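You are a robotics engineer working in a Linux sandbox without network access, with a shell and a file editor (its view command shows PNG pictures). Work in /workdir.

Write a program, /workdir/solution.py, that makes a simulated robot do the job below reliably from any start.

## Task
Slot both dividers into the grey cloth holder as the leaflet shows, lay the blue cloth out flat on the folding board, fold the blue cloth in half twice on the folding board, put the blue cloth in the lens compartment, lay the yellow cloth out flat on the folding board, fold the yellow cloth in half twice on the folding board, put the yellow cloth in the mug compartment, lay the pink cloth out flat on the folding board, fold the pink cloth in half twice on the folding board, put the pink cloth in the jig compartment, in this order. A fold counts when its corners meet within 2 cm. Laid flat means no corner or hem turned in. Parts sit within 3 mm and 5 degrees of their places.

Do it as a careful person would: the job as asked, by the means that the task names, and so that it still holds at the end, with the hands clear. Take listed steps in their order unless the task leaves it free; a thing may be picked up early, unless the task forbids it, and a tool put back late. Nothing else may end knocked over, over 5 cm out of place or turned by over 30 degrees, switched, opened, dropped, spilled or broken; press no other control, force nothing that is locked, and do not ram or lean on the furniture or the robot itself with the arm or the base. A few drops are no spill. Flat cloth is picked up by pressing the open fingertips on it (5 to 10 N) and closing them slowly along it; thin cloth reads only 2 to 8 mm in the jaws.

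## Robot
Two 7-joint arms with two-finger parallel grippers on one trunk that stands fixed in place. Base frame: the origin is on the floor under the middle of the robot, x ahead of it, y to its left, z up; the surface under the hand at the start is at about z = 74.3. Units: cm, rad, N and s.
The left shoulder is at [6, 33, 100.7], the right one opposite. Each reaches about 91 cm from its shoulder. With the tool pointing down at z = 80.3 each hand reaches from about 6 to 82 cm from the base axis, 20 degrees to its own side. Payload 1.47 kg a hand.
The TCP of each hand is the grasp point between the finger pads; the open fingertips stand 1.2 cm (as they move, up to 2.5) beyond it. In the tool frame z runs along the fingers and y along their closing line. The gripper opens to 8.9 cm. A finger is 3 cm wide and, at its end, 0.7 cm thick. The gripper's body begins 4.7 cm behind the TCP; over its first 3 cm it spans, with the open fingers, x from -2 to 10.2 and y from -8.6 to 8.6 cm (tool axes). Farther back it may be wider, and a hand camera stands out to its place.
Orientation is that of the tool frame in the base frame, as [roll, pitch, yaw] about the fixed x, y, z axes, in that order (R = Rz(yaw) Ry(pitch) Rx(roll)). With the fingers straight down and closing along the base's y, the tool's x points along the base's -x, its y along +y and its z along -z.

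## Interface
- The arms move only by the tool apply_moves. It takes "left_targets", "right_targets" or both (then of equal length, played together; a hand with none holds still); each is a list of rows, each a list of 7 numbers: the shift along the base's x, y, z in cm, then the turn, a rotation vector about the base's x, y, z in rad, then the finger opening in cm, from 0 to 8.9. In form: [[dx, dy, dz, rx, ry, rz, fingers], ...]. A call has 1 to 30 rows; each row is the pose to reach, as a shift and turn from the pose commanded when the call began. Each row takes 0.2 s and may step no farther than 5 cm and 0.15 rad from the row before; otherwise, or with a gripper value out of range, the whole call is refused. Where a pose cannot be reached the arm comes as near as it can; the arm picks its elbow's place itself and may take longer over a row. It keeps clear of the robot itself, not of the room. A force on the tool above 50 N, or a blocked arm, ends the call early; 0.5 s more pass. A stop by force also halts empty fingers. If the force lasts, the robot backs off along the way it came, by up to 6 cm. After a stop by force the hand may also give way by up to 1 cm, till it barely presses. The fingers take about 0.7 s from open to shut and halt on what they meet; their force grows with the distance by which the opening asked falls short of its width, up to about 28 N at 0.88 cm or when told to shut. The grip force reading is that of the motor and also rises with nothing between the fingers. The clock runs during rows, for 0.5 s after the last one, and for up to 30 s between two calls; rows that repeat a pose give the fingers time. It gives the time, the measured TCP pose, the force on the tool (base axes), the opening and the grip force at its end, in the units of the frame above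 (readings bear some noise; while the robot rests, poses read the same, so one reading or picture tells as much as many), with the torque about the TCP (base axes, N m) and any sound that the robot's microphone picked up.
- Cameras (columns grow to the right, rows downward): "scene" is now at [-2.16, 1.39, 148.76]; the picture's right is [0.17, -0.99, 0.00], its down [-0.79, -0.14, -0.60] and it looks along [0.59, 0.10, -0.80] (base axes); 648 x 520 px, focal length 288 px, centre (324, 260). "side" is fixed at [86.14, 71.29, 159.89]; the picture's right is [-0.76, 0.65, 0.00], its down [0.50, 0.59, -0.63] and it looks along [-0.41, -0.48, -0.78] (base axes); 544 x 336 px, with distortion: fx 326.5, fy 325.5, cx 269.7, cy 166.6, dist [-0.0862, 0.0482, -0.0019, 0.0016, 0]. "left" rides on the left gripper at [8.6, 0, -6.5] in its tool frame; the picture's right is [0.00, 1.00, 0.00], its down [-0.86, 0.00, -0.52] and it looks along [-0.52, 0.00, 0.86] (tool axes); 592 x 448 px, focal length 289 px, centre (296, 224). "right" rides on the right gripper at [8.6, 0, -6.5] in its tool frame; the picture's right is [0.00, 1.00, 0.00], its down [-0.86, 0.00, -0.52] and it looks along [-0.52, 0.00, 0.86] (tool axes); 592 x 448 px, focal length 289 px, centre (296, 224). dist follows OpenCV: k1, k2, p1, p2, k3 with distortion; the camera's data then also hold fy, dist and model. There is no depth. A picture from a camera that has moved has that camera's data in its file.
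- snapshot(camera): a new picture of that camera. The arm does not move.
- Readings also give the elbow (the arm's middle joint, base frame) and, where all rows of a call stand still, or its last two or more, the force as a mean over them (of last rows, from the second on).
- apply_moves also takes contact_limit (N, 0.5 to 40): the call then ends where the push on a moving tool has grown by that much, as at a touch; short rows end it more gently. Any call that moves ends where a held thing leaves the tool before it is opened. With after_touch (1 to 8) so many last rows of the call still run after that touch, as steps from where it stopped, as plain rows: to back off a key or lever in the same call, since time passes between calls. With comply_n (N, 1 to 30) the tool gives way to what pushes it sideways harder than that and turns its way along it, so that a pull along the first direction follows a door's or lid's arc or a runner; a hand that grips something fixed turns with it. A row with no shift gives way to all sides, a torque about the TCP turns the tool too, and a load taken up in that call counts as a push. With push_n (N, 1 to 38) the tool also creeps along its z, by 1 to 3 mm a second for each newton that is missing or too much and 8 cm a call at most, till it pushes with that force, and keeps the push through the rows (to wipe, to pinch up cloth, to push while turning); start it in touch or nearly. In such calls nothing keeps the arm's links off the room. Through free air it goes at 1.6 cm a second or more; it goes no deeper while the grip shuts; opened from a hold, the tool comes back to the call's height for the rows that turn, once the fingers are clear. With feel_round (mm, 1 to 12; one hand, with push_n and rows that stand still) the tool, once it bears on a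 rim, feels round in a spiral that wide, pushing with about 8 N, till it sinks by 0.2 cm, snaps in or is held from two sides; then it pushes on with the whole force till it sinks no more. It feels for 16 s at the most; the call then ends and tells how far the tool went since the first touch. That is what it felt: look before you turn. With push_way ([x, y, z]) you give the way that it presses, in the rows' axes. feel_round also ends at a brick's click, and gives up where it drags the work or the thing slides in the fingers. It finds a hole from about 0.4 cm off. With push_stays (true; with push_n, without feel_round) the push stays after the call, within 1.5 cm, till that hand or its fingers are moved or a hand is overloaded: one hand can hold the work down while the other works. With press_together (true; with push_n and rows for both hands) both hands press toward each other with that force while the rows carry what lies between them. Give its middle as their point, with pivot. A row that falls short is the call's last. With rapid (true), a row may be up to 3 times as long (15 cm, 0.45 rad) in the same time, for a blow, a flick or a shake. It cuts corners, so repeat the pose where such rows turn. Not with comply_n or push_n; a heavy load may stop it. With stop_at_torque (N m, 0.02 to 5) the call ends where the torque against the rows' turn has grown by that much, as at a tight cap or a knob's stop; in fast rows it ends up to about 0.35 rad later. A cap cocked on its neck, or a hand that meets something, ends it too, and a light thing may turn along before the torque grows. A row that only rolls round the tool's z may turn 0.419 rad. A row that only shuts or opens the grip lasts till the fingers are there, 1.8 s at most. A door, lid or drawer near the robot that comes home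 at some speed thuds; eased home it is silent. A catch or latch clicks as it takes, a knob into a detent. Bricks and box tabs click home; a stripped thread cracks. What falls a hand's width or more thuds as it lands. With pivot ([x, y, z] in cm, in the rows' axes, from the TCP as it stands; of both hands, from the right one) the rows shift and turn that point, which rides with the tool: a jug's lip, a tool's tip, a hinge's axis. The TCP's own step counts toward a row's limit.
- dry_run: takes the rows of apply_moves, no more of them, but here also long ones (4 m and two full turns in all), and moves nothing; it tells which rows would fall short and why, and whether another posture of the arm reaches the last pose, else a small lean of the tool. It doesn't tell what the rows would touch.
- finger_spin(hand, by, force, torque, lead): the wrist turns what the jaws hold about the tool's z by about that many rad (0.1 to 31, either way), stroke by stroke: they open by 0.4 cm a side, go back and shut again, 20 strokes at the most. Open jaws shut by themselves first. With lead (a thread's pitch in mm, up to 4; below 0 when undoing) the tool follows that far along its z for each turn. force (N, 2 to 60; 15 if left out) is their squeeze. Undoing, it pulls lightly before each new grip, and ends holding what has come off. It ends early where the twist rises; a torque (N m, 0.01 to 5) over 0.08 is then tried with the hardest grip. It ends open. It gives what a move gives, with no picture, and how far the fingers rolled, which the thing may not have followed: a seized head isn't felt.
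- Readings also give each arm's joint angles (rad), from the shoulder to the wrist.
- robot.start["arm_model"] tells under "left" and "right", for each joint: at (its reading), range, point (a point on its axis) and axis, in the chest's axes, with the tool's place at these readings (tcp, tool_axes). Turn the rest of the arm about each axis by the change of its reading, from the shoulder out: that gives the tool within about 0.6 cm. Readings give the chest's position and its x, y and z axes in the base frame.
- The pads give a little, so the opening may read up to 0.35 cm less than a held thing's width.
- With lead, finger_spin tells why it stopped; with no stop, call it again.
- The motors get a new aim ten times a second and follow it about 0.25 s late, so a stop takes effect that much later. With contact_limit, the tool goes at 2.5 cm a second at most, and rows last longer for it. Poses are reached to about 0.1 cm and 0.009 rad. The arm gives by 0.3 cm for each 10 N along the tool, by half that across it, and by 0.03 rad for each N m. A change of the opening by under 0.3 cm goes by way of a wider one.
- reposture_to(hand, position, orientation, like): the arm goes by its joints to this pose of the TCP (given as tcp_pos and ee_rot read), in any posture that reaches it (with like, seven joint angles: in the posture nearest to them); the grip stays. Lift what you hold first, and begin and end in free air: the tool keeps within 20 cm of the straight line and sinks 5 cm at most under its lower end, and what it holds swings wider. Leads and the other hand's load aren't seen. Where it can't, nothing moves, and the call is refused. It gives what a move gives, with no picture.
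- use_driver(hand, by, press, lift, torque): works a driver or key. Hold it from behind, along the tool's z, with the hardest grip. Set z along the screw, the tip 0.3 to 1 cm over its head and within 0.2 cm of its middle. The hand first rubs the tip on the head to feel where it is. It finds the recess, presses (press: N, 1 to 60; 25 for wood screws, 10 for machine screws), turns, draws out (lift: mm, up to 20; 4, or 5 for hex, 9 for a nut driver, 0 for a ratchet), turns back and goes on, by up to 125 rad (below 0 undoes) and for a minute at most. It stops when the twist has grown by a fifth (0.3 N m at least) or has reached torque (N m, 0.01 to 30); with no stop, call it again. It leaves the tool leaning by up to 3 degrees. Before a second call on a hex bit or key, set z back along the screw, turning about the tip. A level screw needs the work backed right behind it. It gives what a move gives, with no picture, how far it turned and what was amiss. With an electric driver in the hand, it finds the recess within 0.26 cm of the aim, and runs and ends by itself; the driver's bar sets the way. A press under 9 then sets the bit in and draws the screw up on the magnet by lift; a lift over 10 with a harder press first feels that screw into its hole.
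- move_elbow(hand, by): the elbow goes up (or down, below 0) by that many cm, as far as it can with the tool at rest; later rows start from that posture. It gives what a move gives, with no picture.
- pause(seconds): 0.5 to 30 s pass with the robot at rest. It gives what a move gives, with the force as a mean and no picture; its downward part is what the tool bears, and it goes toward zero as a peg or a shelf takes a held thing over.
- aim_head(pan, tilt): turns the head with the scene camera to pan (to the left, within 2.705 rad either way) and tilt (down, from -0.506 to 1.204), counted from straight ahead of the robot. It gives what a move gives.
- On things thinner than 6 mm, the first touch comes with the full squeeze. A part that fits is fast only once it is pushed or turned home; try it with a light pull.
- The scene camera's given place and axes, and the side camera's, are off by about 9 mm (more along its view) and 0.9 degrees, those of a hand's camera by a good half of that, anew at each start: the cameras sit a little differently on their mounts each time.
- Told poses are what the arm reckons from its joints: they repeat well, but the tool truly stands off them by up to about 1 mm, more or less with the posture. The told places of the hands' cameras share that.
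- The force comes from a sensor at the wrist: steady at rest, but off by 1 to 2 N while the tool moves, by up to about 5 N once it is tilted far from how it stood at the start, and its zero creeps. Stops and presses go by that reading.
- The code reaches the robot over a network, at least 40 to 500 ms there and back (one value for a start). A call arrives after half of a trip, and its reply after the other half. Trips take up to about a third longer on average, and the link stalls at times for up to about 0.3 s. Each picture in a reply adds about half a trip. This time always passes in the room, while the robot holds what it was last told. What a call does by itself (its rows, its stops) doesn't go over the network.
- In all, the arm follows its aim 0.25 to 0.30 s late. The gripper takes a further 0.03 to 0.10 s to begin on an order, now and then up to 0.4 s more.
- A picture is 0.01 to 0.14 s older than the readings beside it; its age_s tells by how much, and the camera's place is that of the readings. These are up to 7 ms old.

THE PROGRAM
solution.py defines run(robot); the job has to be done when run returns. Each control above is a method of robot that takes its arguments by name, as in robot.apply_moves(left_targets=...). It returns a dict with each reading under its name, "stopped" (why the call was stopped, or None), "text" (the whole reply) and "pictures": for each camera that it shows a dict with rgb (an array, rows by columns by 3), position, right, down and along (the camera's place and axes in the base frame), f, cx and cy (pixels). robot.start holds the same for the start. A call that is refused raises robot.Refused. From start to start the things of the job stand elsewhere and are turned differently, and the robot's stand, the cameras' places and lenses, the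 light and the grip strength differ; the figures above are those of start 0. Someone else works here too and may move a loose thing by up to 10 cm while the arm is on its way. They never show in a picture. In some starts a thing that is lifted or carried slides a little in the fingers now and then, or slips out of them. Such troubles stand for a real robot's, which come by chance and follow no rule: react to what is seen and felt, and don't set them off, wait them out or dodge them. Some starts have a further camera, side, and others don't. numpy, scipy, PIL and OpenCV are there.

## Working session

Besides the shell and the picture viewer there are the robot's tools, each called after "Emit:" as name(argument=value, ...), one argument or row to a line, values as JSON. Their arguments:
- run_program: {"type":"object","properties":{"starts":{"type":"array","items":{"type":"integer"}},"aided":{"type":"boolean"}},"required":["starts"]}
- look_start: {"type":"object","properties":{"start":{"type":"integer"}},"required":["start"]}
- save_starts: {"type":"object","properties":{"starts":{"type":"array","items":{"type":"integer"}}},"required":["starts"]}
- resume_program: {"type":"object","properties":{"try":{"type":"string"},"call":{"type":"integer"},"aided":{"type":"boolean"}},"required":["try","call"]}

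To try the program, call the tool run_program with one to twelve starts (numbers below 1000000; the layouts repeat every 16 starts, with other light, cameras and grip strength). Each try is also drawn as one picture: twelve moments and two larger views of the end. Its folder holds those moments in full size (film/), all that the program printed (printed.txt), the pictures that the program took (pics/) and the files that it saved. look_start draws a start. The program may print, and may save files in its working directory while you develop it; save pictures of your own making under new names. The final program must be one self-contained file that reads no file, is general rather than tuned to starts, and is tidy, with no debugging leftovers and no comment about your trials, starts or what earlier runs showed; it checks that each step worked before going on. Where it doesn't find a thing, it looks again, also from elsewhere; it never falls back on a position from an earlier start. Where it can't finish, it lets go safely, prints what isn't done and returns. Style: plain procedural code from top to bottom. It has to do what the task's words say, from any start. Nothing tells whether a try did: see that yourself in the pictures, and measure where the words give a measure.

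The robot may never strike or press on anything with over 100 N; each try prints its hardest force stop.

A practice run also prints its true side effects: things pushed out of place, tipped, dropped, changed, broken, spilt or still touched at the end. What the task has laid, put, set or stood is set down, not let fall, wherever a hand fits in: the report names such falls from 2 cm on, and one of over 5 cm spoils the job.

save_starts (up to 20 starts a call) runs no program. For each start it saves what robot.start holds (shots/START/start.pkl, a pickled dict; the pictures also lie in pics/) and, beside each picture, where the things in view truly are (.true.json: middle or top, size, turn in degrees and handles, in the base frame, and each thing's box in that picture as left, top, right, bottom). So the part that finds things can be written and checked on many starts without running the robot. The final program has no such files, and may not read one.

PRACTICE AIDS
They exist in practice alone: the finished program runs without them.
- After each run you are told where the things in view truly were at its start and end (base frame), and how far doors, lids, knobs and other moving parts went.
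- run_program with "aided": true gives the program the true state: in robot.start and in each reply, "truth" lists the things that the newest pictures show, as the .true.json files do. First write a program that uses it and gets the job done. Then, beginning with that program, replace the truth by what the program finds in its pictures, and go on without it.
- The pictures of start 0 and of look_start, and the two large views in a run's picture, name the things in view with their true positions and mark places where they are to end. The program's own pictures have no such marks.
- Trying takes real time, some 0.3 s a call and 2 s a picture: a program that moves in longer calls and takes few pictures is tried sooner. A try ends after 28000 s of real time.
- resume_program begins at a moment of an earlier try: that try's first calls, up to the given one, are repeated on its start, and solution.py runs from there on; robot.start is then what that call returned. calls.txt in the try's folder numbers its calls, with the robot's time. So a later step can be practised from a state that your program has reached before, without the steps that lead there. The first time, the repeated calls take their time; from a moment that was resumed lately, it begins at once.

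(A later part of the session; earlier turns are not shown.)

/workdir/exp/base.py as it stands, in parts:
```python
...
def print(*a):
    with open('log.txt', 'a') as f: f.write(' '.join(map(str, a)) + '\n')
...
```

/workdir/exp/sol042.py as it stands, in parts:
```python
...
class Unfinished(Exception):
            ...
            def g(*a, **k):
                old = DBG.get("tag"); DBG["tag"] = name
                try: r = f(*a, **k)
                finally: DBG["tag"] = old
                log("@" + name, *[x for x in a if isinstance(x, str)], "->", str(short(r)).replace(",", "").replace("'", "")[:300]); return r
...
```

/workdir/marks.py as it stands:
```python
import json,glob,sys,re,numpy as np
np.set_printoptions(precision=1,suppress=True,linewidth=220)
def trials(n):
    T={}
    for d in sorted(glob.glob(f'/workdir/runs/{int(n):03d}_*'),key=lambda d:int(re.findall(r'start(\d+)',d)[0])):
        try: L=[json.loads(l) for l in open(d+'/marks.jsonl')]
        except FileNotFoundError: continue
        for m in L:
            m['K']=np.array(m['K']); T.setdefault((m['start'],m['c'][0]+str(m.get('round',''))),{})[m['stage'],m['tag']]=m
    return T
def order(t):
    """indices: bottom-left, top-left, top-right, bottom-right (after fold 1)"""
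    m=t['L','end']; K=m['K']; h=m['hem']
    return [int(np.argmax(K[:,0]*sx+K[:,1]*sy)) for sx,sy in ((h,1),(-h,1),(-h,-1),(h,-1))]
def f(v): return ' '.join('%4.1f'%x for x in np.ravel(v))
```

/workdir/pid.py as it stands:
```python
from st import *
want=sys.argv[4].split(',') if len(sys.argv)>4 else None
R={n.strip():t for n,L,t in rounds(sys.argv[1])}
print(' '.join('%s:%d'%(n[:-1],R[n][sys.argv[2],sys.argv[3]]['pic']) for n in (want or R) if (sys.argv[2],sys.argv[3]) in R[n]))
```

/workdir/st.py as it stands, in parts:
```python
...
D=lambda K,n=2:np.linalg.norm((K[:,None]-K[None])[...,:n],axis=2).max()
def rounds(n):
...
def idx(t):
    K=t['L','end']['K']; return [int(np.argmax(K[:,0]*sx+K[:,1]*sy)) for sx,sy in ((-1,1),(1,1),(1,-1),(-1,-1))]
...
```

View /workdir/view/a.png

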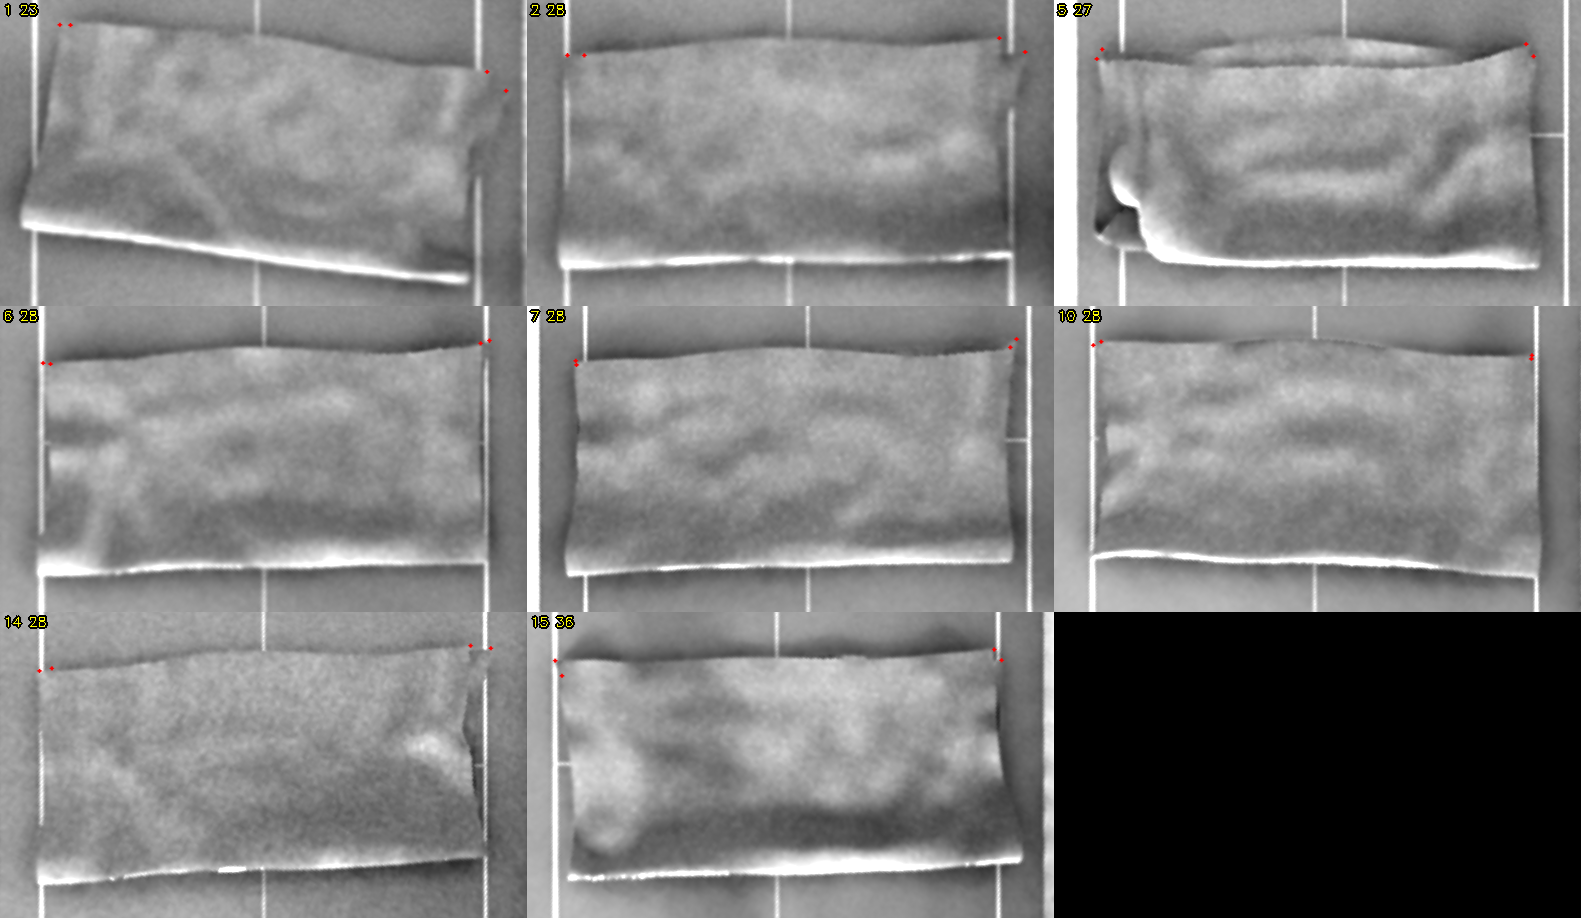

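```bash
cd /workdir; cat > d6.py <<'E'
from st import *
A=[]
tags=('servo','held','pull left','pull right','open','end')
print('y rel. held hands: top L | bottom L | top R | bottom R',tags)
for n in sys.argv[1].split(','):
  for name,L,t in rounds(n):
    if ('F1','end') not in t or t['L','end']['open']<0.98 or ('F1','pull left') not in t: continue
    i=idx(t); ax=int(sys.argv[2]); H=np.array([t['F1','held']['hands'][h][ax] for h in('left','right')])
    r=[[t['F1',g]['K'][i][k,ax]-H[k//2] for g in tags] for k in (1,0,2,3)]
    print(n,name,' | '.join(f(x) for x in r)); A.append(np.ravel(r))
A=np.array(A); m=np.nanmedian(A,0); print('median  ',' | '.join(map(f,m.reshape(4,-1)))); print('sd      ',' | '.join(map(f,np.nanstd(A,0).reshape(4,-1))))
E
python3 d6.py 42,45,46 1; python3 d6.py 42,45,46 0
```

```text
y rel. held hands: top L | bottom L | top R | bottom R ('servo', 'held', 'pull left', 'pull right', 'open', 'end')
42   0b0  0.4  1.0  5.1  5.6  5.5  5.2 |  4.7  4.6  5.0  4.9  4.8  4.8 | -1.1 -1.3 -1.3 -3.8 -3.9 -3.7 | -2.8 -2.9 -4.0 -4.8 -4.5 -4.5
42   0y0  1.6  1.4  3.7  3.6  3.6  3.5 |  4.0  4.2  4.0  3.9  3.9  3.8 | -0.4 -1.9 -1.8 -5.8 -6.0 -5.8 | -4.6 -5.4 -5.4 -5.9 -5.9 -6.1
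42   1b0  1.3  1.4  4.0  4.0  4.0  4.1 |  3.9  4.0  4.8  4.6  4.6  4.6 | -0.3 -1.0 -1.0 -3.4 -3.4 -3.4 | -4.4 -4.4 -4.4 -4.6 -4.6 -4.6
42   1y0 -0.6  1.0  4.1  5.0  5.0  5.1 |  5.0  5.2  5.4  5.4  5.4  5.4 | -1.8 -1.3 -1.2 -3.9 -4.6 -4.1 | -4.1 -4.5 -4.4 -4.5 -4.6 -4.3
42   1p1  2.0  1.2  4.3  5.7  5.6  6.0 |  3.3  3.7  5.9  5.8  5.8  5.9 |  1.1 -1.1 -1.0 -3.3 -3.6 -3.3 | -4.4 -4.1 -4.0 -4.1 -4.1 -3.8
42   2b0  1.3  1.4  5.3  6.3  6.2  6.1 |  4.3  4.4  5.4  5.3  5.3  5.2 | -0.0 -0.9 -0.9 -3.4 -3.3 -3.4 | -4.4 -4.4 -4.4 -4.4 -4.3 -4.5
42   2y0  1.1  1.4  5.0  5.9  5.9  5.8 |  4.7  4.7  5.0  5.0  5.0  4.9 | -0.1 -1.2 -1.2 -3.4 -3.5 -3.5 | -4.7 -4.7 -4.8 -4.9 -4.9 -4.9
42   3b0 -0.9  0.9  4.5  5.5  5.5  5.2 |  4.8  5.1  5.3  5.3  5.3  5.3 | -2.1 -1.1 -1.1 -3.5 -3.8 -3.6 | -4.0 -4.0 -4.2 -4.0 -4.3 -4.1
42   3y0  1.0  1.4  5.1  5.0  5.0  4.8 |  3.7  4.6  5.7  5.6  5.6  5.4 |  0.0 -1.4 -1.3 -4.5 -4.5 -4.2 | -4.0 -4.3 -4.2 -4.4 -4.4 -4.2
42   3p0  1.1  1.2  4.3  4.2  4.2  4.3 |  4.1  4.0  5.3  5.2  5.2  5.0 | -0.3 -1.3 -1.2 -3.9 -3.9 -3.8 | -4.9 -4.9 -4.8 -5.0 -5.0 -4.9
42   4b0  0.5  0.2  1.7  3.0  3.0  4.9 |  3.5  3.5  5.2  5.1  5.1  6.5 | -0.6 -1.1 -0.7 -5.0 -4.8 -3.0 | -4.7 -4.6 -4.3 -4.3 -4.0 -2.5
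42   6b0  1.7  1.4  3.2  4.0  4.0  4.0 |  3.5  3.7  4.2  4.0  4.0  3.5 |  0.5 -1.2 -1.1 -3.6 -5.1 -4.7 | -4.3 -4.4 -4.3 -4.7 -4.8 -4.9
42   6y0 -0.5  1.5  5.4  5.7  5.7  5.5 |  4.9  5.1  5.7  5.8  5.8  5.8 | -2.5 -1.0 -0.9 -3.4 -3.4 -3.4 | -3.7 -3.8 -3.8 -3.9 -3.9 -3.8
42   8b0  0.5  1.2  3.6  3.6  3.4  3.8 |  4.7  4.2  4.0  4.0  3.7  4.3 | -0.8 -1.2 -1.1 -4.6 -5.7 -5.4 | -4.4 -5.1 -5.1 -5.4 -5.5 -5.2
42  10b0  0.5  1.2  5.2  5.4  5.4  5.2 |  4.9  4.7  5.0  4.9  4.9  4.8 | -1.0 -1.1 -1.1 -3.7 -4.1 -3.9 | -4.5 -4.7 -4.6 -4.8 -4.9 -4.9
42  11b1  0.4  1.2  4.9  4.7  4.7  4.4 |  4.8  5.0  5.2  4.9  4.9  5.0 | -0.2 -0.1  0.1 -3.9 -5.1 -4.8 | -3.5 -3.4 -3.3 -5.0 -4.9 -4.6
42  13b0  0.5  0.8  4.5  4.5  4.4  4.4 |  3.8  3.8  4.3  4.1  4.1  4.2 |  0.4  0.5  0.4 -3.4 -5.1 -4.5 | -3.5 -3.4 -3.5 -4.8 -5.6 -5.1
42  15b0  1.0  1.4  4.9  6.0  6.0  6.1 |  3.8  4.6  5.5  5.2  5.2  5.1 |  0.0 -1.2 -1.2 -3.6 -3.7 -3.6 | -4.8 -4.5 -4.4 -4.3 -4.2 -4.5
45  97b0 -0.4  1.1  1.8  1.8  1.8  1.9 |  5.4  5.3  5.7  5.7  5.7  5.7 | -1.5 -0.9 -0.8 -3.7 -3.7 -3.7 | -4.0 -4.1 -4.0 -4.0 -3.8 -3.8
45 100y0  1.9  1.0  4.6  4.7  4.7  4.7 |  4.5  4.4  4.3  4.3  4.3  4.4 | -0.2 -1.8 -1.8 -4.8 -5.2 -4.8 | -4.8 -5.4 -5.3 -5.4 -5.8 -5.5
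45 105b0  1.0  1.2  4.8  5.5  5.3  5.2 |  4.5  4.5  4.7  4.6  4.5  4.3 | -0.3 -1.3 -1.1 -3.5 -3.8 -3.8 | -4.4 -4.9 -4.8 -5.2 -5.0 -5.0
45 106b0  0.8  1.3  4.9  6.1  6.1  6.1 |  4.8  4.8  5.6  5.6  5.6  5.6 | -0.3 -1.2 -1.2 -3.7 -3.6 -3.6 | -4.4 -4.5 -4.5 -4.5 -4.3 -4.4
45 106y0  0.8  1.3  3.7  4.5  4.5  4.6 |  4.6  4.7  5.6  5.4  5.4  5.4 | -0.7 -0.9 -1.0 -3.7 -5.0 -4.7 | -3.8 -4.2 -4.2 -4.2 -4.3 -4.2
45 106p0  1.3  1.4  4.6  5.7  5.7  5.9 |  5.0  6.0  6.2  6.1  6.1  6.1 | -0.3 -1.2 -1.1 -3.7 -3.5 -3.5 | -4.9 -4.0 -4.0 -4.0 -3.9 -3.9
45 109b0  1.0  0.8  3.4  4.0  4.0  4.0 |  3.9  4.0  4.0  4.0  4.0  4.2 | -0.4 -1.0 -1.0 -4.8 -5.5 -5.0 | -4.7 -5.1 -5.1 -5.6 -5.6 -5.3
45 109y0  1.5  1.1  4.6  4.5  4.4  4.6 |  4.5  4.9  5.2  5.1  5.0  5.1 | -1.3 -2.2 -2.1 -5.3 -5.4 -5.0 | -4.3 -4.9 -5.0 -5.2 -5.2 -4.9
45 111b0  1.2  1.3  4.5  5.6  5.6  5.7 |  4.1  5.5  5.8  5.3  5.3  5.4 |  0.3 -1.2 -1.0 -3.2 -3.7 -3.6 | -4.2 -4.2 -4.1 -3.8 -4.1 -4.2
46   1b0  2.4  0.8  3.7  5.1  5.1  5.2 |  4.4  4.6  4.6  4.5  4.5  4.6 |  1.1 -1.3 -1.3 -3.5 -4.1 -4.0 | -4.8 -5.1 -5.1 -5.3 -5.4 -5.2
46   2b0  1.4  1.3  4.6  5.8  5.8  5.9 |  3.5  4.4  4.8  4.8  4.8  4.9 |  0.2 -1.2 -1.2 -3.7 -3.8 -3.5 | -5.0 -5.3 -5.3 -5.4 -5.3 -5.1
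46   5b0 -0.1  1.0  5.0  5.6  5.6  5.5 |  4.8  5.0  5.3  5.3  5.3  5.3 | -1.7 -1.2 -1.2 -3.7 -3.6 -3.6 | -3.7 -4.3 -4.2 -4.2 -4.1 -4.1
46   6b0  1.8  1.4  4.7  6.0  6.0  6.1 |  4.9  5.7  6.0  5.8  5.8  5.8 |  0.4 -1.1 -1.1 -3.5 -3.6 -3.6 | -4.8 -4.3 -4.1 -4.1 -4.1 -4.2
46   7b0  1.0  1.4  4.7  5.6  5.6  6.0 |  4.3  5.7  6.0  6.1  6.1  6.1 |  0.2 -1.0 -1.0 -3.4 -3.6 -3.4 | -4.8 -3.9 -3.9 -4.0 -3.9 -3.8
46  10b0  0.5  0.9  4.5  4.6  4.6  4.4 |  4.8  5.0  4.9  5.0  4.9  4.9 | -0.9 -1.2 -1.1 -4.3 -5.2 -4.9 | -4.6 -4.7 -4.5 -4.9 -4.9 -4.9
46  14b0  1.2  1.4  4.2  5.6  5.6  5.6 |  4.4  4.6  5.1  5.0  5.0  5.0 | -0.2 -0.9 -0.9 -3.6 -3.8 -3.6 | -5.0 -5.0 -4.9 -5.1 -5.2 -4.9
46  15b1  0.6  1.2  4.4  5.3  5.3  5.3 |  4.1  4.4  4.8  4.8  4.8  4.9 | -0.2 -1.2 -1.2 -4.9 -4.9 -4.6 | -4.7 -4.8 -4.8 -5.4 -5.4 -5.1
median    1.0  1.2  4.5  5.3  5.3  5.2 |  4.5  4.6  5.2  5.1  5.0  5.0 | -0.3 -1.2 -1.1 -3.7 -3.9 -3.7 | -4.4 -4.5 -4.4 -4.7 -4.6 -4.6
sd        0.7  0.3  0.8  1.0  1.0  0.9 |  0.5  0.6  0.6  0.6  0.6  0.6 |  0.8  0.4  0.4  0.6  0.8  0.7 |  0.5  0.6  0.5  0.5  0.6  0.6
y rel. held hands: top L | bottom L | top R | bottom R ('servo', 'held', 'pull left', 'pull right', 'open', 'end')
42   0b0 -2.3  2.0  2.5  2.4  2.4  2.3 |  2.0  3.1  3.2  3.3  3.3  3.2 | -0.9  1.5  1.6  1.3  1.9  2.1 |  0.8  0.8  1.3  2.3  2.4  2.4
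42   0y0  0.2  2.0  2.3  2.6  2.6  2.7 |  0.2  2.9  2.9  3.1  3.1  3.1 | -1.2  1.0  1.0  1.7  1.9  1.9 |  1.8  2.1  2.3  2.4  2.5  2.6
42   1b0  0.1  1.7  1.6  1.7  1.7  1.5 |  1.2  1.1  1.4  1.5  1.5  1.4 | -1.6  1.7  1.8  1.9  1.9  1.8 |  2.0  2.1  2.2  2.3  2.3  2.4
42   1y0  0.2  1.9  1.8  1.9  1.9  1.7 |  1.6  1.8  2.2  2.2  2.2  2.1 | -0.1  1.4  1.6  1.5  1.6  1.8 |  1.6  1.5  1.6  1.7  1.8  1.9
42   1p1 -0.7  1.6  1.6  1.6  1.6  1.3 | -0.1 -0.3  1.5  1.7  1.7  1.4 | -1.1  1.8  2.0  1.9  1.9  2.1 |  1.8  2.4  2.5  2.4  2.5  2.6
42   2b0  0.1  2.0  1.8  1.7  1.7  1.6 |  2.0  1.8  2.0  2.1  2.1  2.1 | -1.7  1.5  1.6  2.0  2.1  2.1 |  1.9  2.0  2.1  2.2  2.3  2.3
42   2y0 -0.6  2.0  1.9  1.7  1.7  1.6 |  1.4  1.7  1.8  1.7  1.7  1.8 | -1.2  1.9  2.0  2.3  2.4  2.4 |  2.0  2.2  2.3  2.5  2.7  2.6
42   3b0 -1.7  2.0  2.0  2.2  2.2  2.0 |  1.6  2.0  2.2  2.4  2.4  2.3 | -2.1  1.6  1.7  1.6  2.1  2.2 |  1.7  2.0  2.0  2.1  2.1  2.2
42   3y0  0.5  1.8  1.5  1.8  1.8  1.8 |  1.3  1.3  1.0  1.1  1.1  1.1 | -1.2  1.2  1.2  1.3  1.3  1.3 |  2.2  2.5  2.7  2.8  2.8  2.8
42   3p0 -0.5  1.8  2.0  2.1  2.1  1.9 |  1.7  1.7  1.7  1.8  1.8  1.7 | -0.3  1.8  1.9  1.8  1.8  1.8 |  1.8  1.9  2.1  2.0  2.0  2.0
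42   4b0  1.6  2.3  1.9  2.2  2.2  3.1 |  1.5  1.5  2.1  2.1  2.1  2.9 | -0.3  1.9  2.1  2.2  2.1  2.4 |  2.1  2.6  2.7  2.8  2.9  3.4
42   6b0 -0.1  2.0  2.0  2.5  2.5  2.5 |  1.8  1.6  1.6  1.8  1.8  1.8 | -1.2  1.9  2.0  1.9  1.9  2.0 |  1.9  2.5  2.6  2.6  2.6  2.9
42   6y0  1.7  1.7  1.2  1.3  1.3  1.0 |  1.0  1.0  0.9  1.2  1.2  1.2 | -0.4  1.9  2.0  2.3  2.7  2.8 |  2.3  2.3  2.4  2.4  2.5  2.5
42   8b0 -0.8  2.1  2.2  2.3  2.4  2.3 |  2.1  2.5  2.5  2.6  2.7  2.6 |  0.7  1.4  1.5  1.3  1.2  1.3 |  1.3  0.8  1.0  1.6  1.7  1.6
42  10b0 -1.2  2.1  2.0  2.0  2.0  2.0 |  1.7  1.9  1.9  2.2  2.2  2.3 | -1.3  1.5  1.5  1.7  1.9  2.0 |  1.6  1.4  1.5  1.4  1.4  1.4
42  11b1 -1.9  1.6  1.9  2.1  2.1  2.1 |  1.9  2.3  2.5  2.7  2.7  2.5 |  0.3  2.2  2.3  2.4  2.4  2.6 |  1.7  1.6  1.7  3.3  3.4  3.2
42  13b0 -2.0  1.7  1.8  1.9  1.9  1.8 |  2.1  2.4  2.4  2.6  2.6  2.6 |  0.0  2.4  2.8  2.5  2.6  2.8 |  1.4  1.0  1.1  2.2  3.1  3.0
42  15b0  0.3  2.0  1.9  1.9  2.0  1.8 |  1.7  1.5  2.4  2.6  2.6  2.4 | -0.5  1.9  1.9  1.9  1.9  2.1 |  1.7  1.9  2.1  2.2  2.2  2.4
45  97b0 -0.3  1.2  0.9  1.0  1.0  0.9 |  0.9  0.8  0.9  1.0  1.0  0.8 | -1.0  2.0  2.1  2.3  2.4  2.5 |  1.6  1.8  2.0  2.0  2.0  2.0
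45 100y0  0.0  2.0  2.2  2.3  2.3  2.2 |  1.8  1.5  1.5  1.6  1.6  1.5 | -0.1  0.8  0.8  0.6  1.1  1.4 |  1.1  1.2  1.2  1.4  1.5  1.6
45 105b0 -3.0  1.5  1.8  1.7  1.7  1.7 |  1.7  1.8  1.9  2.0  2.1  2.1 | -1.1  1.8  1.9  1.7  1.8  1.9 |  1.0  0.5  0.4  0.7  0.7  0.7
45 106b0 -0.1  2.0  2.0  1.9  1.9  1.7 |  1.5  1.3  1.1  1.3  1.3  1.2 | -0.8  1.8  1.9  1.8  1.8  1.8 |  1.5  1.5  1.6  1.7  1.6  1.6
45 106y0  0.3  1.9  1.9  2.0  2.0  1.9 |  1.9  1.8  2.0  2.4  2.4  2.3 |  0.3  1.7  1.8  1.8  1.8  1.9 |  1.4  1.3  1.4  1.5  1.6  1.6
45 106p0 -1.6  1.9  1.9  1.9  1.9  1.8 |  1.5  1.1  1.2  1.3  1.3  1.3 | -1.8  1.9  1.9  1.8  1.9  2.0 |  1.5  2.1  2.2  2.2  2.2  2.2
45 109b0 -2.8  1.7  1.8  2.2  2.2  2.1 |  1.8  1.8  2.0  2.3  2.3  2.2 | -1.3  1.9  2.0  1.6  1.5  1.8 |  0.7  0.6  0.6  1.3  1.3  1.4
45 109y0 -0.0  2.6  2.5  2.7  2.7  2.6 |  1.4  1.2  1.1  1.2  1.2  1.1 | -1.5  1.2  1.3  1.2  2.0  2.2 |  1.5  1.5  1.7  1.8  1.9  1.9
45 111b0 -0.8  2.0  1.8  1.8  1.8  1.6 |  1.3  0.7  1.2  1.3  1.3  1.2 | -1.1  1.9  2.0  2.0  2.0  2.0 |  1.6  1.9  2.1  2.1  2.1  2.1
46   1b0 -2.9  2.5  3.1  3.2  3.2  2.8 |  1.8  2.3  2.7  2.8  2.9  2.8 | -2.1  1.7  1.7  1.5  1.5  1.6 |  0.9  0.5  0.6  0.4  0.5  0.5
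46   2b0  0.6  2.2  2.0  1.8  1.8  1.5 |  1.5  1.5  1.5  1.5  1.5  1.5 |  0.1  1.9  2.0  2.0  2.2  2.3 |  1.3  1.3  1.4  1.4  1.5  1.5
46   5b0 -0.4  1.9  1.8  1.5  1.5  1.3 |  1.6  1.6  1.8  1.9  1.9  1.9 | -0.4  1.9  2.0  2.0  2.1  2.1 |  1.4  1.4  1.5  1.5  1.4  1.4
46   6b0  0.0  2.0  1.9  1.8  1.8  1.6 |  1.3  1.4  1.5  1.8  1.8  1.6 | -0.8  2.0  2.0  2.0  2.1  2.2 |  1.6  2.2  2.3  2.3  2.4  2.4
46   7b0 -0.4  1.9  1.9  1.6  1.6  1.4 |  1.4  1.2  1.2  1.3  1.3  1.2 | -1.0  1.7  1.7  1.7  1.8  1.8 |  1.6  2.0  2.1  2.2  2.3  2.3
46  10b0 -1.3  1.7  1.8  1.9  1.9  1.9 |  1.6  1.6  1.7  1.7  1.8  1.7 | -1.0  1.5  1.6  1.5  1.5  1.5 |  1.3  1.2  1.4  1.3  1.3  1.3
46  14b0 -0.8  2.0  2.0  2.0  2.0  1.6 |  1.5  1.6  1.7  1.9  1.9  1.8 | -2.4  1.8  1.9  1.8  1.9  1.9 |  1.7  1.8  1.8  1.9  1.8  1.8
46  15b1 -0.9  2.1  2.2  2.3  2.3  2.1 |  1.5  1.1  1.1  1.4  1.4  1.2 | -1.6  1.7  1.8  1.8  2.2  2.3 |  1.5  1.6  1.6  1.5  1.6  1.7
median   -0.4  2.0  1.9  1.9  1.9  1.8 |  1.6  1.6  1.7  1.8  1.8  1.8 | -1.0  1.8  1.9  1.8  1.9  2.0 |  1.6  1.8  1.8  2.1  2.1  2.1
sd        1.1  0.3  0.4  0.4  0.4  0.5 |  0.5  0.6  0.6  0.6  0.6  0.6 |  0.7  0.3  0.4  0.4  0.4  0.4 |  0.4  0.6  0.6  0.6  0.6  0.6
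```

```bash
cd /workdir; cat > d7.py <<'E'
from st import *
A=[]
print('            K0-c K1-c (ready)   | K2-b K3-b (ready)   | K0 move ready>held>end | K3-hand pinched | K3-hand held xyz | K3 out-held, end-out | K2-K3 pinched end | K3-K0')
for n in sys.argv[1].split(','):
  for name,L,t in rounds(n):
    if ('F2','end') not in t or t['L','end']['open']<0.97: continue
    i=idx(t); g=lambda tag:t['F2',tag]['K'][i]; H=lambda tag:np.array(t['F2',tag]['hands']['left'][:3]); F=np.array(t['F2','ready']['V']['fig'])
    r=[g('ready')[:2,:2]-F[2], g('ready')[2:,:2]-F[1], [(g('held')-g('ready'))[0,:2],(g('end')-g('held'))[0,:2]], g('pinched')[3]-H('pinched'), g('held')[3]-H('held'),
       [(g('out')-g('held'))[3,:2],(g('end')-g('out'))[3,:2]], [(g('pinched')[2]-g('pinched')[3])[:2],(g('end')[2]-g('end')[3])[:2]], (g('end')[3]-g('end')[0])[:2]]
    print(n,name,'|'.join(f(x) for x in r),t['F2','pinched']['hands']['left'][3],t['F2','ready']['V'].get('share2')); A.append(np.concatenate([np.ravel(x) for x in r]))
A=np.array(A); m=np.nanmedian(A,0); cut=np.cumsum([np.size(x) for x in r])[:-1]; print('median  ','|'.join(map(f,np.split(m,cut)))); print('mad     ','|'.join(map(f,np.split(1.48*np.nanmedian(abs(A-m),0),cut))))
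E
python3 d7.py 42,45,46
```

```text
            K0-c K1-c (ready)   | K2-b K3-b (ready)   | K0 move ready>held>end | K3-hand pinched | K3-hand held xyz | K3 out-held, end-out | K2-K3 pinched end | K3-K0
42   0b0 -0.3 -0.1 -0.0  0.9| 0.7  0.3  0.3  0.0| 0.0  0.0  0.1  0.0|-2.6 -4.7 -0.3|-0.9 -5.1  2.2| 3.0 -0.4  0.2  0.0| 1.2 -0.5  0.6  0.3|-0.8  0.1 0.28 None
42   0y0  0.1 -0.1 -0.3  0.2| 0.4  0.8  0.2 -0.1|-0.4 -0.1  0.0  0.0|-3.2 -5.0  0.4|-1.8 -4.3  3.3| 4.8 -1.4  0.0 -0.1| 1.3  0.9  2.0  1.3|-0.3  0.0 0.28 None
42   1b0 -0.8  0.6 -1.4  0.4| 0.8  0.3 -0.2 -0.3| 0.0 -0.1  0.0  0.1|-2.9 -5.5  0.9| 1.4 -6.0  2.1| 1.6  0.5  0.0  0.0| 0.9  0.4  0.2  0.8| 0.3 -0.4 0.29 None
42   1y0  0.0 -0.1 -0.3  0.3| 0.0 -0.0 -0.2 -0.1| 0.1  0.0  0.0 -0.1|-2.2 -5.3  0.4| 1.3 -5.5  1.7| 1.1 -0.3  0.0  0.0| 0.5 -0.2  0.6  0.0|-0.8  0.0 0.29 None
42   1p1 -0.3  0.1 -0.3  0.3| 0.5  0.3  0.1 -0.2|-0.3  0.1  0.1 -0.1|-2.8 -5.7  1.2| 2.1 -5.9  2.0| 1.3 -0.2  0.0  0.0| 0.6  0.3  0.4  0.7| 0.4 -0.5 0.29 None
42   2b0 -1.3 -0.2 -0.4  0.4| 1.0 -0.2  0.1 -0.3|-0.3 -0.1  0.1  0.0|-2.1 -5.1  0.9| 0.6 -5.3  2.0| 1.7 -0.4  0.0 -0.1| 0.7  0.0  0.1  0.4| 0.6 -0.2 0.28 None
42   2y0 -0.7 -0.2  0.1 -0.1| 1.4 -0.1  0.0 -0.3|-0.3  0.0  0.0 -0.1|-1.2 -5.9  2.3| 2.7 -5.6  1.7| 0.7 -0.1  0.0 -0.1| 0.7  0.2  0.0  0.5| 0.8  0.2 0.28 None
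42   3b0  0.1 -0.2 -0.0  0.1| 0.3 -0.3 -0.0 -0.2| 0.0  0.0  0.0  0.0|-2.5 -5.3  0.5| 1.2 -5.6  1.9| 1.3 -0.1  0.0 -0.1| 0.8 -0.5  0.8  0.1|-0.9 -0.1 0.28 None
42   3y0  0.1  0.3 -0.6 -0.4| 0.1  1.0  0.0 -0.4|-0.4  0.0  0.0  0.0|-2.4 -5.4  0.4| 1.6 -5.6  1.0| 0.1 -0.2  0.3 -0.1| 2.1  0.7 -2.1  1.1|-0.9 -0.8 0.32 None
42   3p0  0.1  0.1 -0.6 -0.1| 0.8 -0.1  0.0 -0.4|-0.1  0.0  0.1  0.0|-2.7 -5.7  1.1| 1.9 -5.8  2.1| 1.4 -0.1  0.1 -0.1| 0.9  0.1  0.4  0.6|-0.3 -0.5 0.28 None
42   6b0 -0.6  0.6 -0.2 -0.1| 0.3  0.6  0.3 -0.3|-0.1  0.1 -0.2  0.0|-2.2 -5.9  1.5| 1.7 -5.8  2.0| 1.3 -0.4  0.0  0.1|-0.1  0.8  1.0  1.2| 0.4 -1.0 0.28 None
42   8b0  0.3 -0.1 -0.4  0.1| 0.3  0.3  0.5  0.1|-0.3 -0.1  0.0  0.0|-2.0 -5.0  1.0| 1.1 -5.2  1.4| 1.1 -0.2  0.0 -0.1| 0.0 -0.2  1.2  0.4|-1.2  0.2 0.28 None
42  10b0 -0.5 -0.2 -0.1  0.2| 0.8 -0.2 -0.2  0.4|-0.1  0.0  0.1 -0.1|-2.1 -5.0  0.4| 1.1 -5.2  1.8| 1.6  0.1  0.1 -0.1| 0.6 -0.8  0.1 -0.4| 0.2  0.9 0.28 None
42  11b1  0.3 -0.2 -0.3  0.3| 0.1  0.7  0.2  0.1|-0.1  0.0 -0.1  0.0|-1.6 -5.4  1.4| 1.9 -4.9  0.8| 0.6 -0.5 -0.1 -0.3|-0.1  0.6  0.5  0.7|-1.0  0.1 0.29 None
42  13b0 -0.1 -0.2 -0.0  0.6| 0.9 -0.0  0.1 -0.2|-0.4  0.2 -0.1  0.0|-2.2 -4.9 -0.7|-4.8  0.6 -0.7| 0.2 -0.1  0.3 -0.2| 0.5  0.0  7.7 -4.7|-7.1  5.8 0.32 None
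42  15b0 -1.0  0.0 -0.0  0.6| 1.1  0.1  0.2 -0.3|-0.1  0.1  0.1 -0.2|-2.2 -5.8  1.4| 2.5 -5.6  1.6| 1.1 -0.2  0.0 -0.1| 0.8  0.1 -0.1  0.4| 1.1 -0.1 0.29 None
42  15y0  0.1 -0.2 -1.1  1.6| 0.3 -0.4  1.5  0.8| 0.0  0.0  0.0 -0.1|-1.0 -3.6 -1.0|-0.2 -4.9  0.7| 0.7  0.1  0.2  0.1|-1.3 -2.6  2.5 -1.5|-2.7  1.0 0.29 None
45  97b0  0.1 -1.0 -3.6 -0.9|-0.2 -0.4 -0.2  0.1|-0.2  0.0  0.0 -0.1|-2.0 -4.4  1.0| 0.5 -4.4  2.3| 1.5 -0.2  0.3 -0.1| 0.1 -0.6  0.8 -0.3|-0.8  1.3 0.25 0.62
45 100b0  0.0  0.1  0.2  0.0| 0.2 -0.2  0.1 -0.2|-0.2 -0.1  0.1  0.0|-1.4 -1.8  1.7| 1.2 -1.8  2.1| 1.3 -0.2  0.0  0.0|-0.4  0.4  1.2  0.7|-0.8 -0.3 0.28 0.86
45 100y0  0.1  0.5  0.3 -0.2| 0.8 -0.3  0.1 -0.4| 0.3  0.0  0.0 -0.1|-1.6 -3.2  1.6| 1.0 -3.4  2.0| 1.3 -0.4  0.0 -0.1| 0.2  1.5  0.5  0.9|-1.6 -1.5 0.28 0.75
45 105b0 -0.6 -0.1  0.0  0.3| 0.8 -0.7 -0.1  0.6| 0.1  0.0  0.1  0.0|-1.6 -2.6  1.9| 0.9 -2.6  2.5| 1.6 -0.1  0.1 -0.1| 0.9 -1.3 -0.5 -1.2|-0.4  0.4 0.27 0.75
45 105y0 -0.1  0.8 -0.4  0.0| 0.1 -0.3 -0.1  0.2| 0.4  0.1  0.0  0.0|-1.3 -2.7  1.5| 0.9 -2.8  2.0| 1.2 -0.1  0.1  0.0|-0.5 -0.4  1.1 -0.3|-1.3 -0.6 0.27 0.75
45 106b0 -0.6  0.7 -0.1  0.2| 0.6 -0.2  0.1  0.1|-0.2 -0.1 -0.1 -0.1|-1.2 -1.5  1.6| 1.1 -1.4  1.9| 0.7 -0.4  0.3  0.1| 0.2  0.7 -0.3  0.1|-0.5 -0.6 0.41 0.86
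45 106y0  0.0 -0.3 -0.8  0.0| 0.2 -0.2  0.6  0.2| 0.1  0.0  0.0  0.0|-0.8 -2.9  0.2|-0.5 -2.6  1.2| 1.8  0.0  0.0 -0.1|-0.6 -0.9  1.7 -0.8|-2.1  0.7 0.22 0.75
45 106p0  0.2  0.4  0.0 -0.1| 0.3 -0.1  0.2 -0.3| 0.1  0.0  0.0  0.0|-1.6 -3.6  1.4| 0.9 -3.6  2.0| 2.1 -0.1  0.0  0.0| 0.5  0.3  0.6  0.5|-0.8 -1.1 0.3 0.75
45 109b0  0.1 -0.3 -0.1 -0.2| 0.5 -0.6  0.4 -0.0|-0.1  0.0  0.0  0.0|-2.9 -2.3 -1.3| 0.2 -4.5  0.6| 0.4  0.0  0.0  0.0| 1.5 -2.1  0.7 -0.4|-2.9  0.4 0.24 0.62
45 109y0  0.3  1.3 -0.2 -0.2| 0.4 -0.3  0.2 -0.0|-0.5 -0.3  0.0 -0.1|-1.4 -3.8 -0.4|-0.9 -4.3  0.8| 0.4  0.1  1.1  0.0| 0.2 -0.3  1.4  0.1|-2.7 -0.6 0.27 0.62
45 111b0 -0.1  0.5  0.1  0.1| 0.3 -0.1 -0.2 -0.2|-0.1 -0.1  0.1  0.0|-1.4 -3.2  1.7| 1.1 -3.2  2.2| 1.6 -0.2  0.0  0.0|-0.1  0.4  1.0  0.6|-0.5 -0.6 0.28 0.75
46   1b0 -0.5 -0.0  0.1  0.1| 1.3 -0.1  0.1  0.7|-0.2 -0.1  0.1  0.0|-2.2 -4.5  1.6| 1.2 -4.7  2.3| 1.9  0.6  0.0 -0.1| 0.9 -1.0 -0.1 -0.7| 0.0  1.5 0.29 None
46   2b0 -0.9 -0.1  0.1 -0.2| 1.8 -0.2  0.5  0.7|-0.2  0.0  0.0  0.0|-2.6 -4.6  1.4| 1.1 -5.0  2.2| 1.8 -0.2  0.0  0.0| 1.2 -1.2 -0.3 -0.5| 0.3  0.4 0.28 None
46   5b0  0.1 -0.2  0.2  0.4| 0.3 -0.7  0.1  0.1|-0.3 -0.1  0.0  0.0|-2.7 -4.6 -0.1| 1.1 -5.3  1.3| 1.0  0.0  0.1  0.0| 0.7 -1.4  1.3 -0.4|-0.9  0.5 0.28 None
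46   6b0 -0.0  0.0  0.2 -0.1| 0.5 -0.1 -0.0 -0.3|-0.1  0.0  0.0 -0.1|-2.7 -5.7  1.1| 2.0 -5.8  1.8| 1.5 -0.2  0.0 -0.1| 0.7  0.1  0.4  0.6| 0.2 -0.4 0.28 None
46   7b0  0.2  0.3  0.1  0.2| 0.4  0.2  0.1 -0.2| 0.0  0.0  0.0 -0.1|-3.0 -5.4  0.9| 1.9 -5.6  1.9| 1.6  0.0  0.0 -0.1| 0.5  0.1  0.7  0.7|-0.7 -0.3 0.24 None
46  10b0  0.2  0.1 -0.3 -0.1|-0.1 -0.3 -0.0 -0.1|-0.5  0.0  0.0 -0.1|-2.2 -5.5  0.4| 1.0 -5.6  1.8| 1.3 -0.2  0.0  0.0|-0.3 -0.3  1.4  0.2|-0.5  0.0 0.28 None
46  14b0 -0.5 -0.3  0.1 -0.2| 1.3 -0.1  0.2  0.1|-0.6 -0.2  0.0  0.0|-2.8 -4.9  0.9| 0.1 -5.2  2.6| 2.6  0.0  0.1 -0.2| 1.1  0.2  1.6  1.4| 0.4  0.7 0.31 None
46  15b1 -0.2  0.8  0.2 -0.1| 0.4 -0.1 -0.1  0.6|-0.3  0.1  0.1  0.0|-1.8 -5.0  1.3| 0.7 -5.0  2.0| 1.7 -0.6  0.0  0.0| 2.8  0.4  1.0 -0.4|-0.4 -1.0 0.29 None
median   -0.0 -0.0 -0.1  0.1| 0.4 -0.1  0.1 -0.1|-0.1  0.0  0.0  0.0|-2.2 -5.0  1.0| 1.1 -5.0  1.9| 1.3 -0.2  0.0 -0.1| 0.6  0.0  0.7  0.3|-0.6 -0.0
mad       0.3  0.3  0.3  0.3| 0.4  0.3  0.2  0.3| 0.2  0.0  0.0  0.0| 0.8  0.8  0.8| 0.7  0.9  0.4| 0.4  0.2  0.0  0.1| 0.6  0.6  0.8  0.6| 0.9  0.7
```

```bash
cd /workdir; cat > d8.py <<'E'
from st import *
print('distance of K0..K3 from hand tip (3D): pinched | up | held || x rel held hand: out | end || z end')
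for n in sys.argv[1].split(','):
  for name,L,t in rounds(n):
    if ('S','end') not in t or ('S','up') not in t: continue
    i=idx(t); g=lambda tag:t['S',tag]['K'][i]; H=lambda tag:np.array(t['S',tag]['hands']['right'][:3])
    back=(H('out')-H('held'))[:2]; back/=np.linalg.norm(back); side=np.array([-back[1],back[0]])
    r=[H('pinched')[0]-g('ready')[:,0]]+[np.linalg.norm(g(k)-H(k),axis=1) for k in('pinched','held')]+[(g(k)-H('held'))[:,:2]@back for k in('held','out','end')]+[(g('end')-H('held'))[:,:2]@side,g('end')[:,2]]
    print(n,name,'|'.join(f(x) for x in r),t['S','pinched']['hands']['right'][3],'%.1f>%.1f'%(D(g('ready')),D(g('end'))))
E
python3 d8.py 42,45,46
```

```text
distance of K0..K3 from hand tip (3D): pinched | up | held || x rel held hand: out | end || z end
42   0b0  2.1  1.1  1.7  2.2| 4.2  4.6  4.2  4.1| 4.1  5.6  4.3  4.1| 2.2  2.3  1.9  0.8| 3.3  2.3  2.7  2.2| 3.9  2.4  2.8  3.2| 3.2  5.2  4.1  3.9| 1.0  0.3  0.5  1.6 0.32 1.6>2.5
42   1b0  2.0  2.1  1.5  2.4| 3.4  2.8  3.3  4.0| 3.5  2.8  3.3  4.1| 2.5  1.9  2.2  2.5| 4.2  3.3  3.3  4.0| 4.2  3.2  3.2  4.0| 1.5  0.7  1.8  1.4| 0.8  0.7  0.7  1.2 0.43 1.0>1.3
42   1y0  2.2  1.8  2.3  2.4| 3.8  3.6  3.9  4.1| 3.6  3.4  4.0  4.1| 2.6  1.7  2.2  2.3| 3.7  3.0  3.4  4.0| 3.7  3.1  3.4  4.0| 2.7  2.7  2.6  1.4| 0.2  0.6  0.8  1.2 0.43 0.9>1.6
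42   1p1  2.1  2.0  1.9  2.8| 2.8  3.1  3.6  4.0| 2.8  3.0  3.6  4.0| 1.2  1.2  1.3  1.7| 2.4  2.3  2.3  3.4| 2.5  2.3  2.3  3.4| 2.4  2.6  3.1  2.4| 0.2  0.6  0.7  0.7 0.43 0.9>1.3
42   2b0  2.0  1.7  1.9  2.5| 4.1  4.9  4.9  5.0| 4.0  4.8  4.7  4.9| 2.7  2.3  2.1  3.0| 5.3  5.3  4.9  5.4| 5.4  5.3  4.9  5.5| 1.9  2.8  2.8  2.1| 0.2  0.5  0.9  0.7 0.76 0.9>1.0
42   2y0  2.6  2.5  2.1  2.6| 3.0  3.8  3.8  4.0| 3.0  3.7  3.6  4.2| 1.4  1.6  1.5  1.5| 3.1  2.9  2.5  3.2| 3.1  2.9  2.5  3.2| 2.2  3.3  3.1  2.8| 0.2  0.3  0.5  0.5 0.45 0.9>1.1
42   3b0  2.3  2.0  2.3  2.4| 4.9  4.9  5.3  4.8| 4.7  4.9  5.2  4.8| 3.0  2.4  2.7  1.8| 3.7  3.5  3.7  3.9| 3.7  3.4  3.7  3.8| 3.9  3.8  4.0  2.8| 0.4  0.6  0.7  1.1 0.4 0.9>1.2
42   3y0  1.8  2.5  1.6  2.9| 3.8  3.9  2.4  3.7| 3.6  3.7  2.5  3.9| 2.7  2.4  1.4  2.5| 4.0  4.2  2.7  5.0| 4.0  4.3  2.7  4.9| 2.6  1.8  0.2  0.7| 0.2  0.4  0.8  0.5 0.84 2.5>2.7
42   3p0  2.0  2.1  2.0  3.0| 4.6  4.6  5.0  5.1| 4.6  4.6  5.1  5.2| 1.9  1.3  1.4  1.2| 2.5  2.3  2.1  2.8| 2.5  2.3  2.0  2.8| 4.4  4.4  4.8  4.2| 0.2  0.6  0.6  1.4 0.44 1.2>1.0
42   6b0  1.4  2.1  1.4  2.8| 2.7  3.7  3.9  4.1| 2.5  3.6  3.9  4.1| 2.4  2.5  2.7  2.7| 3.2  3.9  3.6  4.2| 3.1  3.9  3.7  4.3| 1.0  1.8  2.5  0.7| 0.2  0.5  0.8  0.6 0.4 1.8>1.9
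42   8b0  2.4  2.3  1.9  2.4| 3.7  3.7  4.0  3.7| 3.7  3.5  4.1  3.7| 2.5  2.3  2.3  2.5| 4.9  4.3  4.0  3.9| 4.9  4.3  4.0  3.9| 0.7  0.5  1.9  0.3| 0.2  0.5  0.6  0.6 0.47 1.3>1.6
42  10b0  2.8  3.0  2.6  2.5| 4.2  4.7  5.1  5.2| 4.1  4.9  5.3  5.3| 2.6  2.6  2.7  2.2| 4.1  4.5  4.2  4.1| 4.1  4.6  4.2  4.2| 2.5  2.4  3.6  3.7| 0.2  0.7  0.3  1.1 0.44 0.9>1.4
42  11b1  2.1  1.7  1.3  2.0| 3.7  3.5  3.6  2.9| 5.4  9.5 10.3  2.0| 4.1  9.5  7.8  1.4| 4.7  8.8  6.4  3.2| 4.2  8.5  5.2  3.6| 2.6  0.6  4.7 -0.1| 2.6  0.1  6.5  0.8 0.84 1.0>5.3
42  15b0  2.4  1.7  2.0  2.5| 3.9  4.5  4.9  5.5| 3.7  4.4  5.0  5.7| 1.8  2.1  2.1  2.0| 3.3  2.9  3.1  4.2| 3.4  2.8  3.1  4.1| 2.9  4.1  4.4  4.2| 0.6  0.4  0.6  0.8 0.43 1.4>1.5
45  97b0  3.2  2.9  2.8  2.6| 2.9  2.9  3.5  3.1| 2.8  3.0  3.6  3.1| 1.2  1.7  1.4  1.2| 3.2  2.3  2.5  2.3| 3.3  2.2  2.4  2.3| 2.3 -2.5  2.7  1.7| 0.2  0.4  0.3  0.7 0.39 4.4>5.2
45 100b0  2.1  2.8  1.8  2.6| 2.5  3.1  3.1  3.0| 2.4  3.1  3.1  3.1| 1.0  1.4  1.1  1.2| 2.9  3.1  2.1  3.0| 2.9  3.2  2.2  3.0| 2.4  2.3  2.8  1.6| 0.2  0.5  0.7  1.0 0.45 1.4>1.4
45 105b0  1.9  1.5  2.7  1.7| 3.4  4.2  3.7  3.5| 3.3  4.1  3.6  3.6| 0.7  0.1  1.2  0.5| 2.0  1.0  1.9  0.8| 5.5  3.7  4.3  3.3| 2.8  4.3  2.7  3.0| 0.2  0.6  0.7  1.6 0.46 2.2>2.4
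45 106b0  1.2  3.0  1.9  2.1| 3.5  4.0  3.1  3.6| 3.4  3.9  3.1  3.7| 1.3  1.6  0.9  0.9| 1.3  2.5  1.3  1.1| 1.2  2.4  1.3  1.3| 3.9  3.6  3.0  3.7| 0.2  0.3  1.2  1.5 0.52 1.8>1.2
45 106y0  1.3  2.5  1.5  0.7| 4.2  3.1  3.7  1.8| 4.9  3.0  3.7  1.8| 4.5  1.1  1.1  0.4| 4.1  3.9  2.9  1.2| 4.1  4.9  3.3  1.9| 2.3  1.6  3.1  1.8| 0.3  0.4  0.4  1.1 0.37 2.2>3.0
45 109b0  2.4  2.4  2.9  2.8| 2.9  3.1  3.4  3.8| 2.8  3.1  3.3  3.6| 0.8  0.8  1.3  1.2| 3.2  3.1  3.5  3.2| 3.1  3.1  3.6  3.4| 2.8  2.6 -0.1 -0.1| 0.4  0.6  0.8  1.7 0.37 3.8>2.9
45 109y0  0.8  2.3  0.9  2.1| 3.7  3.5  4.8  3.1| 4.2  3.5  4.6  3.3| 3.7  0.9  0.9  0.9| 3.7  4.4  1.9  3.5| 3.7  4.4  1.8  3.5| 1.6  2.8  4.7  1.7| 0.2  0.2  0.2  1.0 0.37 2.7>3.6
45 111b0  2.2  3.1  2.4  3.0| 3.6  4.2  4.6  4.2| 3.3  4.2  4.7  4.3| 1.7  1.2  0.9  1.0| 3.0  3.0  2.2  2.9| 3.0  3.0  2.2  2.9| 3.7  3.8  4.6  3.7| 0.2  0.5  0.7  1.0 0.43 1.2>1.2
46   1b0  3.0  3.0  2.5  1.9| 3.2  4.1  3.3  3.3| 3.2  4.1  3.3  3.3| 1.3  1.5  1.0  0.8| 4.0  3.4  2.8  2.3| 4.1  3.4  2.8  2.3| 2.5  3.2  2.6  3.0| 0.2  0.4  0.7  1.0 0.49 1.3>1.8
46   2b0 -0.5  0.0  0.8  2.4| 1.8  3.4  2.6  2.3| 1.9  3.5  2.7  2.2|-0.5 -0.4 -0.1  0.0|-1.2 -0.6  0.1  1.9|-1.6 -1.1 -0.5  2.9| 1.3  3.1  2.2  2.3| 0.2  0.2  0.2  0.2 0.95 3.0>4.6
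46   5b0  2.3  1.8  2.3  2.8| 2.9  2.8  3.7  3.3| 2.9  2.6  3.7  3.3| 0.9  0.7  0.6  1.1| 4.5  2.4  2.8  3.5| 4.5  2.3  2.8  3.5| 2.3  2.5  3.3  1.6| 0.3  0.6  0.9  1.4 0.45 1.6>2.2
46   6b0  2.2  2.9  2.7  3.5| 3.1  3.9  4.1  4.6| 2.9  3.8  4.1  4.7| 1.1  1.4  1.3  1.5| 3.0  3.0  2.8  3.6| 3.0  2.9  2.8  3.5| 2.9  3.0  3.5  3.1| 0.2  0.4  0.5  0.9 0.47 1.3>0.8
46   7b0  2.9  3.3  2.7  3.5| 3.5  4.2  4.0  4.4| 3.6  4.0  3.9  4.4| 1.9  1.9  1.3  1.4| 3.4  2.9  2.4  3.3| 3.4  2.9  2.4  3.4| 3.6  3.8  3.8  3.2| 0.2  0.6  0.8  1.1 0.48 1.1>1.2
46  10b0  2.8  3.1  2.7  3.0| 2.9  3.1  4.1  3.4| 2.8  3.0  4.1  3.4| 1.0  1.3  1.5  1.2| 2.3  3.4  2.8  3.1| 2.4  3.5  2.9  3.2| 2.6  1.7  3.6  2.2| 0.2  0.2  0.2  0.8 0.44 1.6>1.9
46  14b0  3.1  3.3  1.5  3.0| 2.6  3.3  3.6  3.5| 2.6  3.3  3.6  3.5| 1.1  1.2  0.6  1.1| 3.7  3.3  1.5  3.1| 3.7  3.3  1.4  3.1| 1.6  1.9  3.7  1.9| 0.2  0.5  0.4  1.1 0.47 2.6>3.1
46  15b1  2.0  3.2  3.3  3.3| 2.6  3.7  4.3  3.7| 2.5  3.6  4.4  3.8| 0.8  1.4  1.3  1.3| 2.5  3.2  3.4  3.1| 2.5  3.2  3.3  3.2| 2.5  2.6  3.4  2.3| 0.2  0.3  0.3  1.2 0.4 1.5>1.2
```

```bash
cd /workdir; cat pp.py; python3 pid.py 46 S pinched; python3 pp.py 46 3 0.85 $(python3 pid.py 46 S pinched 1b0,14b0,6b0) $(python3 pid.py 46 F2 held 1b0,14b0,6b0)
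```

```text
from off import *
# pp.py run cols scale start:ids ...
ims=[]
for a in sys.argv[4:]:
    s,ids=a.split(':')
    for r in ids.split(','):
        r=[int(x) for x in r.split('-')]
        for i in range(r[0],r[-1]+1):
            p=load(f'runs/{int(sys.argv[1]):03d}_start{s}/p{i:03d}.pkl')
            ims.append(label(np.ascontiguousarray(np.clip(255*(p["rgb"][...,::-1]/255.)**0.75,0,255).astype(np.uint8)),f"{s} {p['id']} {p['camera']} {p['tag']}"))
mont(ims,'view/a.png',int(sys.argv[2]),float(sys.argv[3]))
1b:31 2b:45 5b:34 6b:35 7b:36 10b:34 14b:34 15b:42Traceback (most recent call last):
  File "/workdir/pp.py", line 9, in <module>
    p=load(f'runs/{int(sys.argv[1]):03d}_start{s}/p{i:03d}.pkl')
  File "/workdir/off.py", line 7, in load
    p=pickle.load(open(f,'rb')); p['rgb']=cv2.imdecode(p['rgb'],1); p['file']=f
                  ~~~~^^^^^^^^
FileNotFoundError: [Errno 2] No such file or directory: 'runs/046_start1b/p031.pkl'
```

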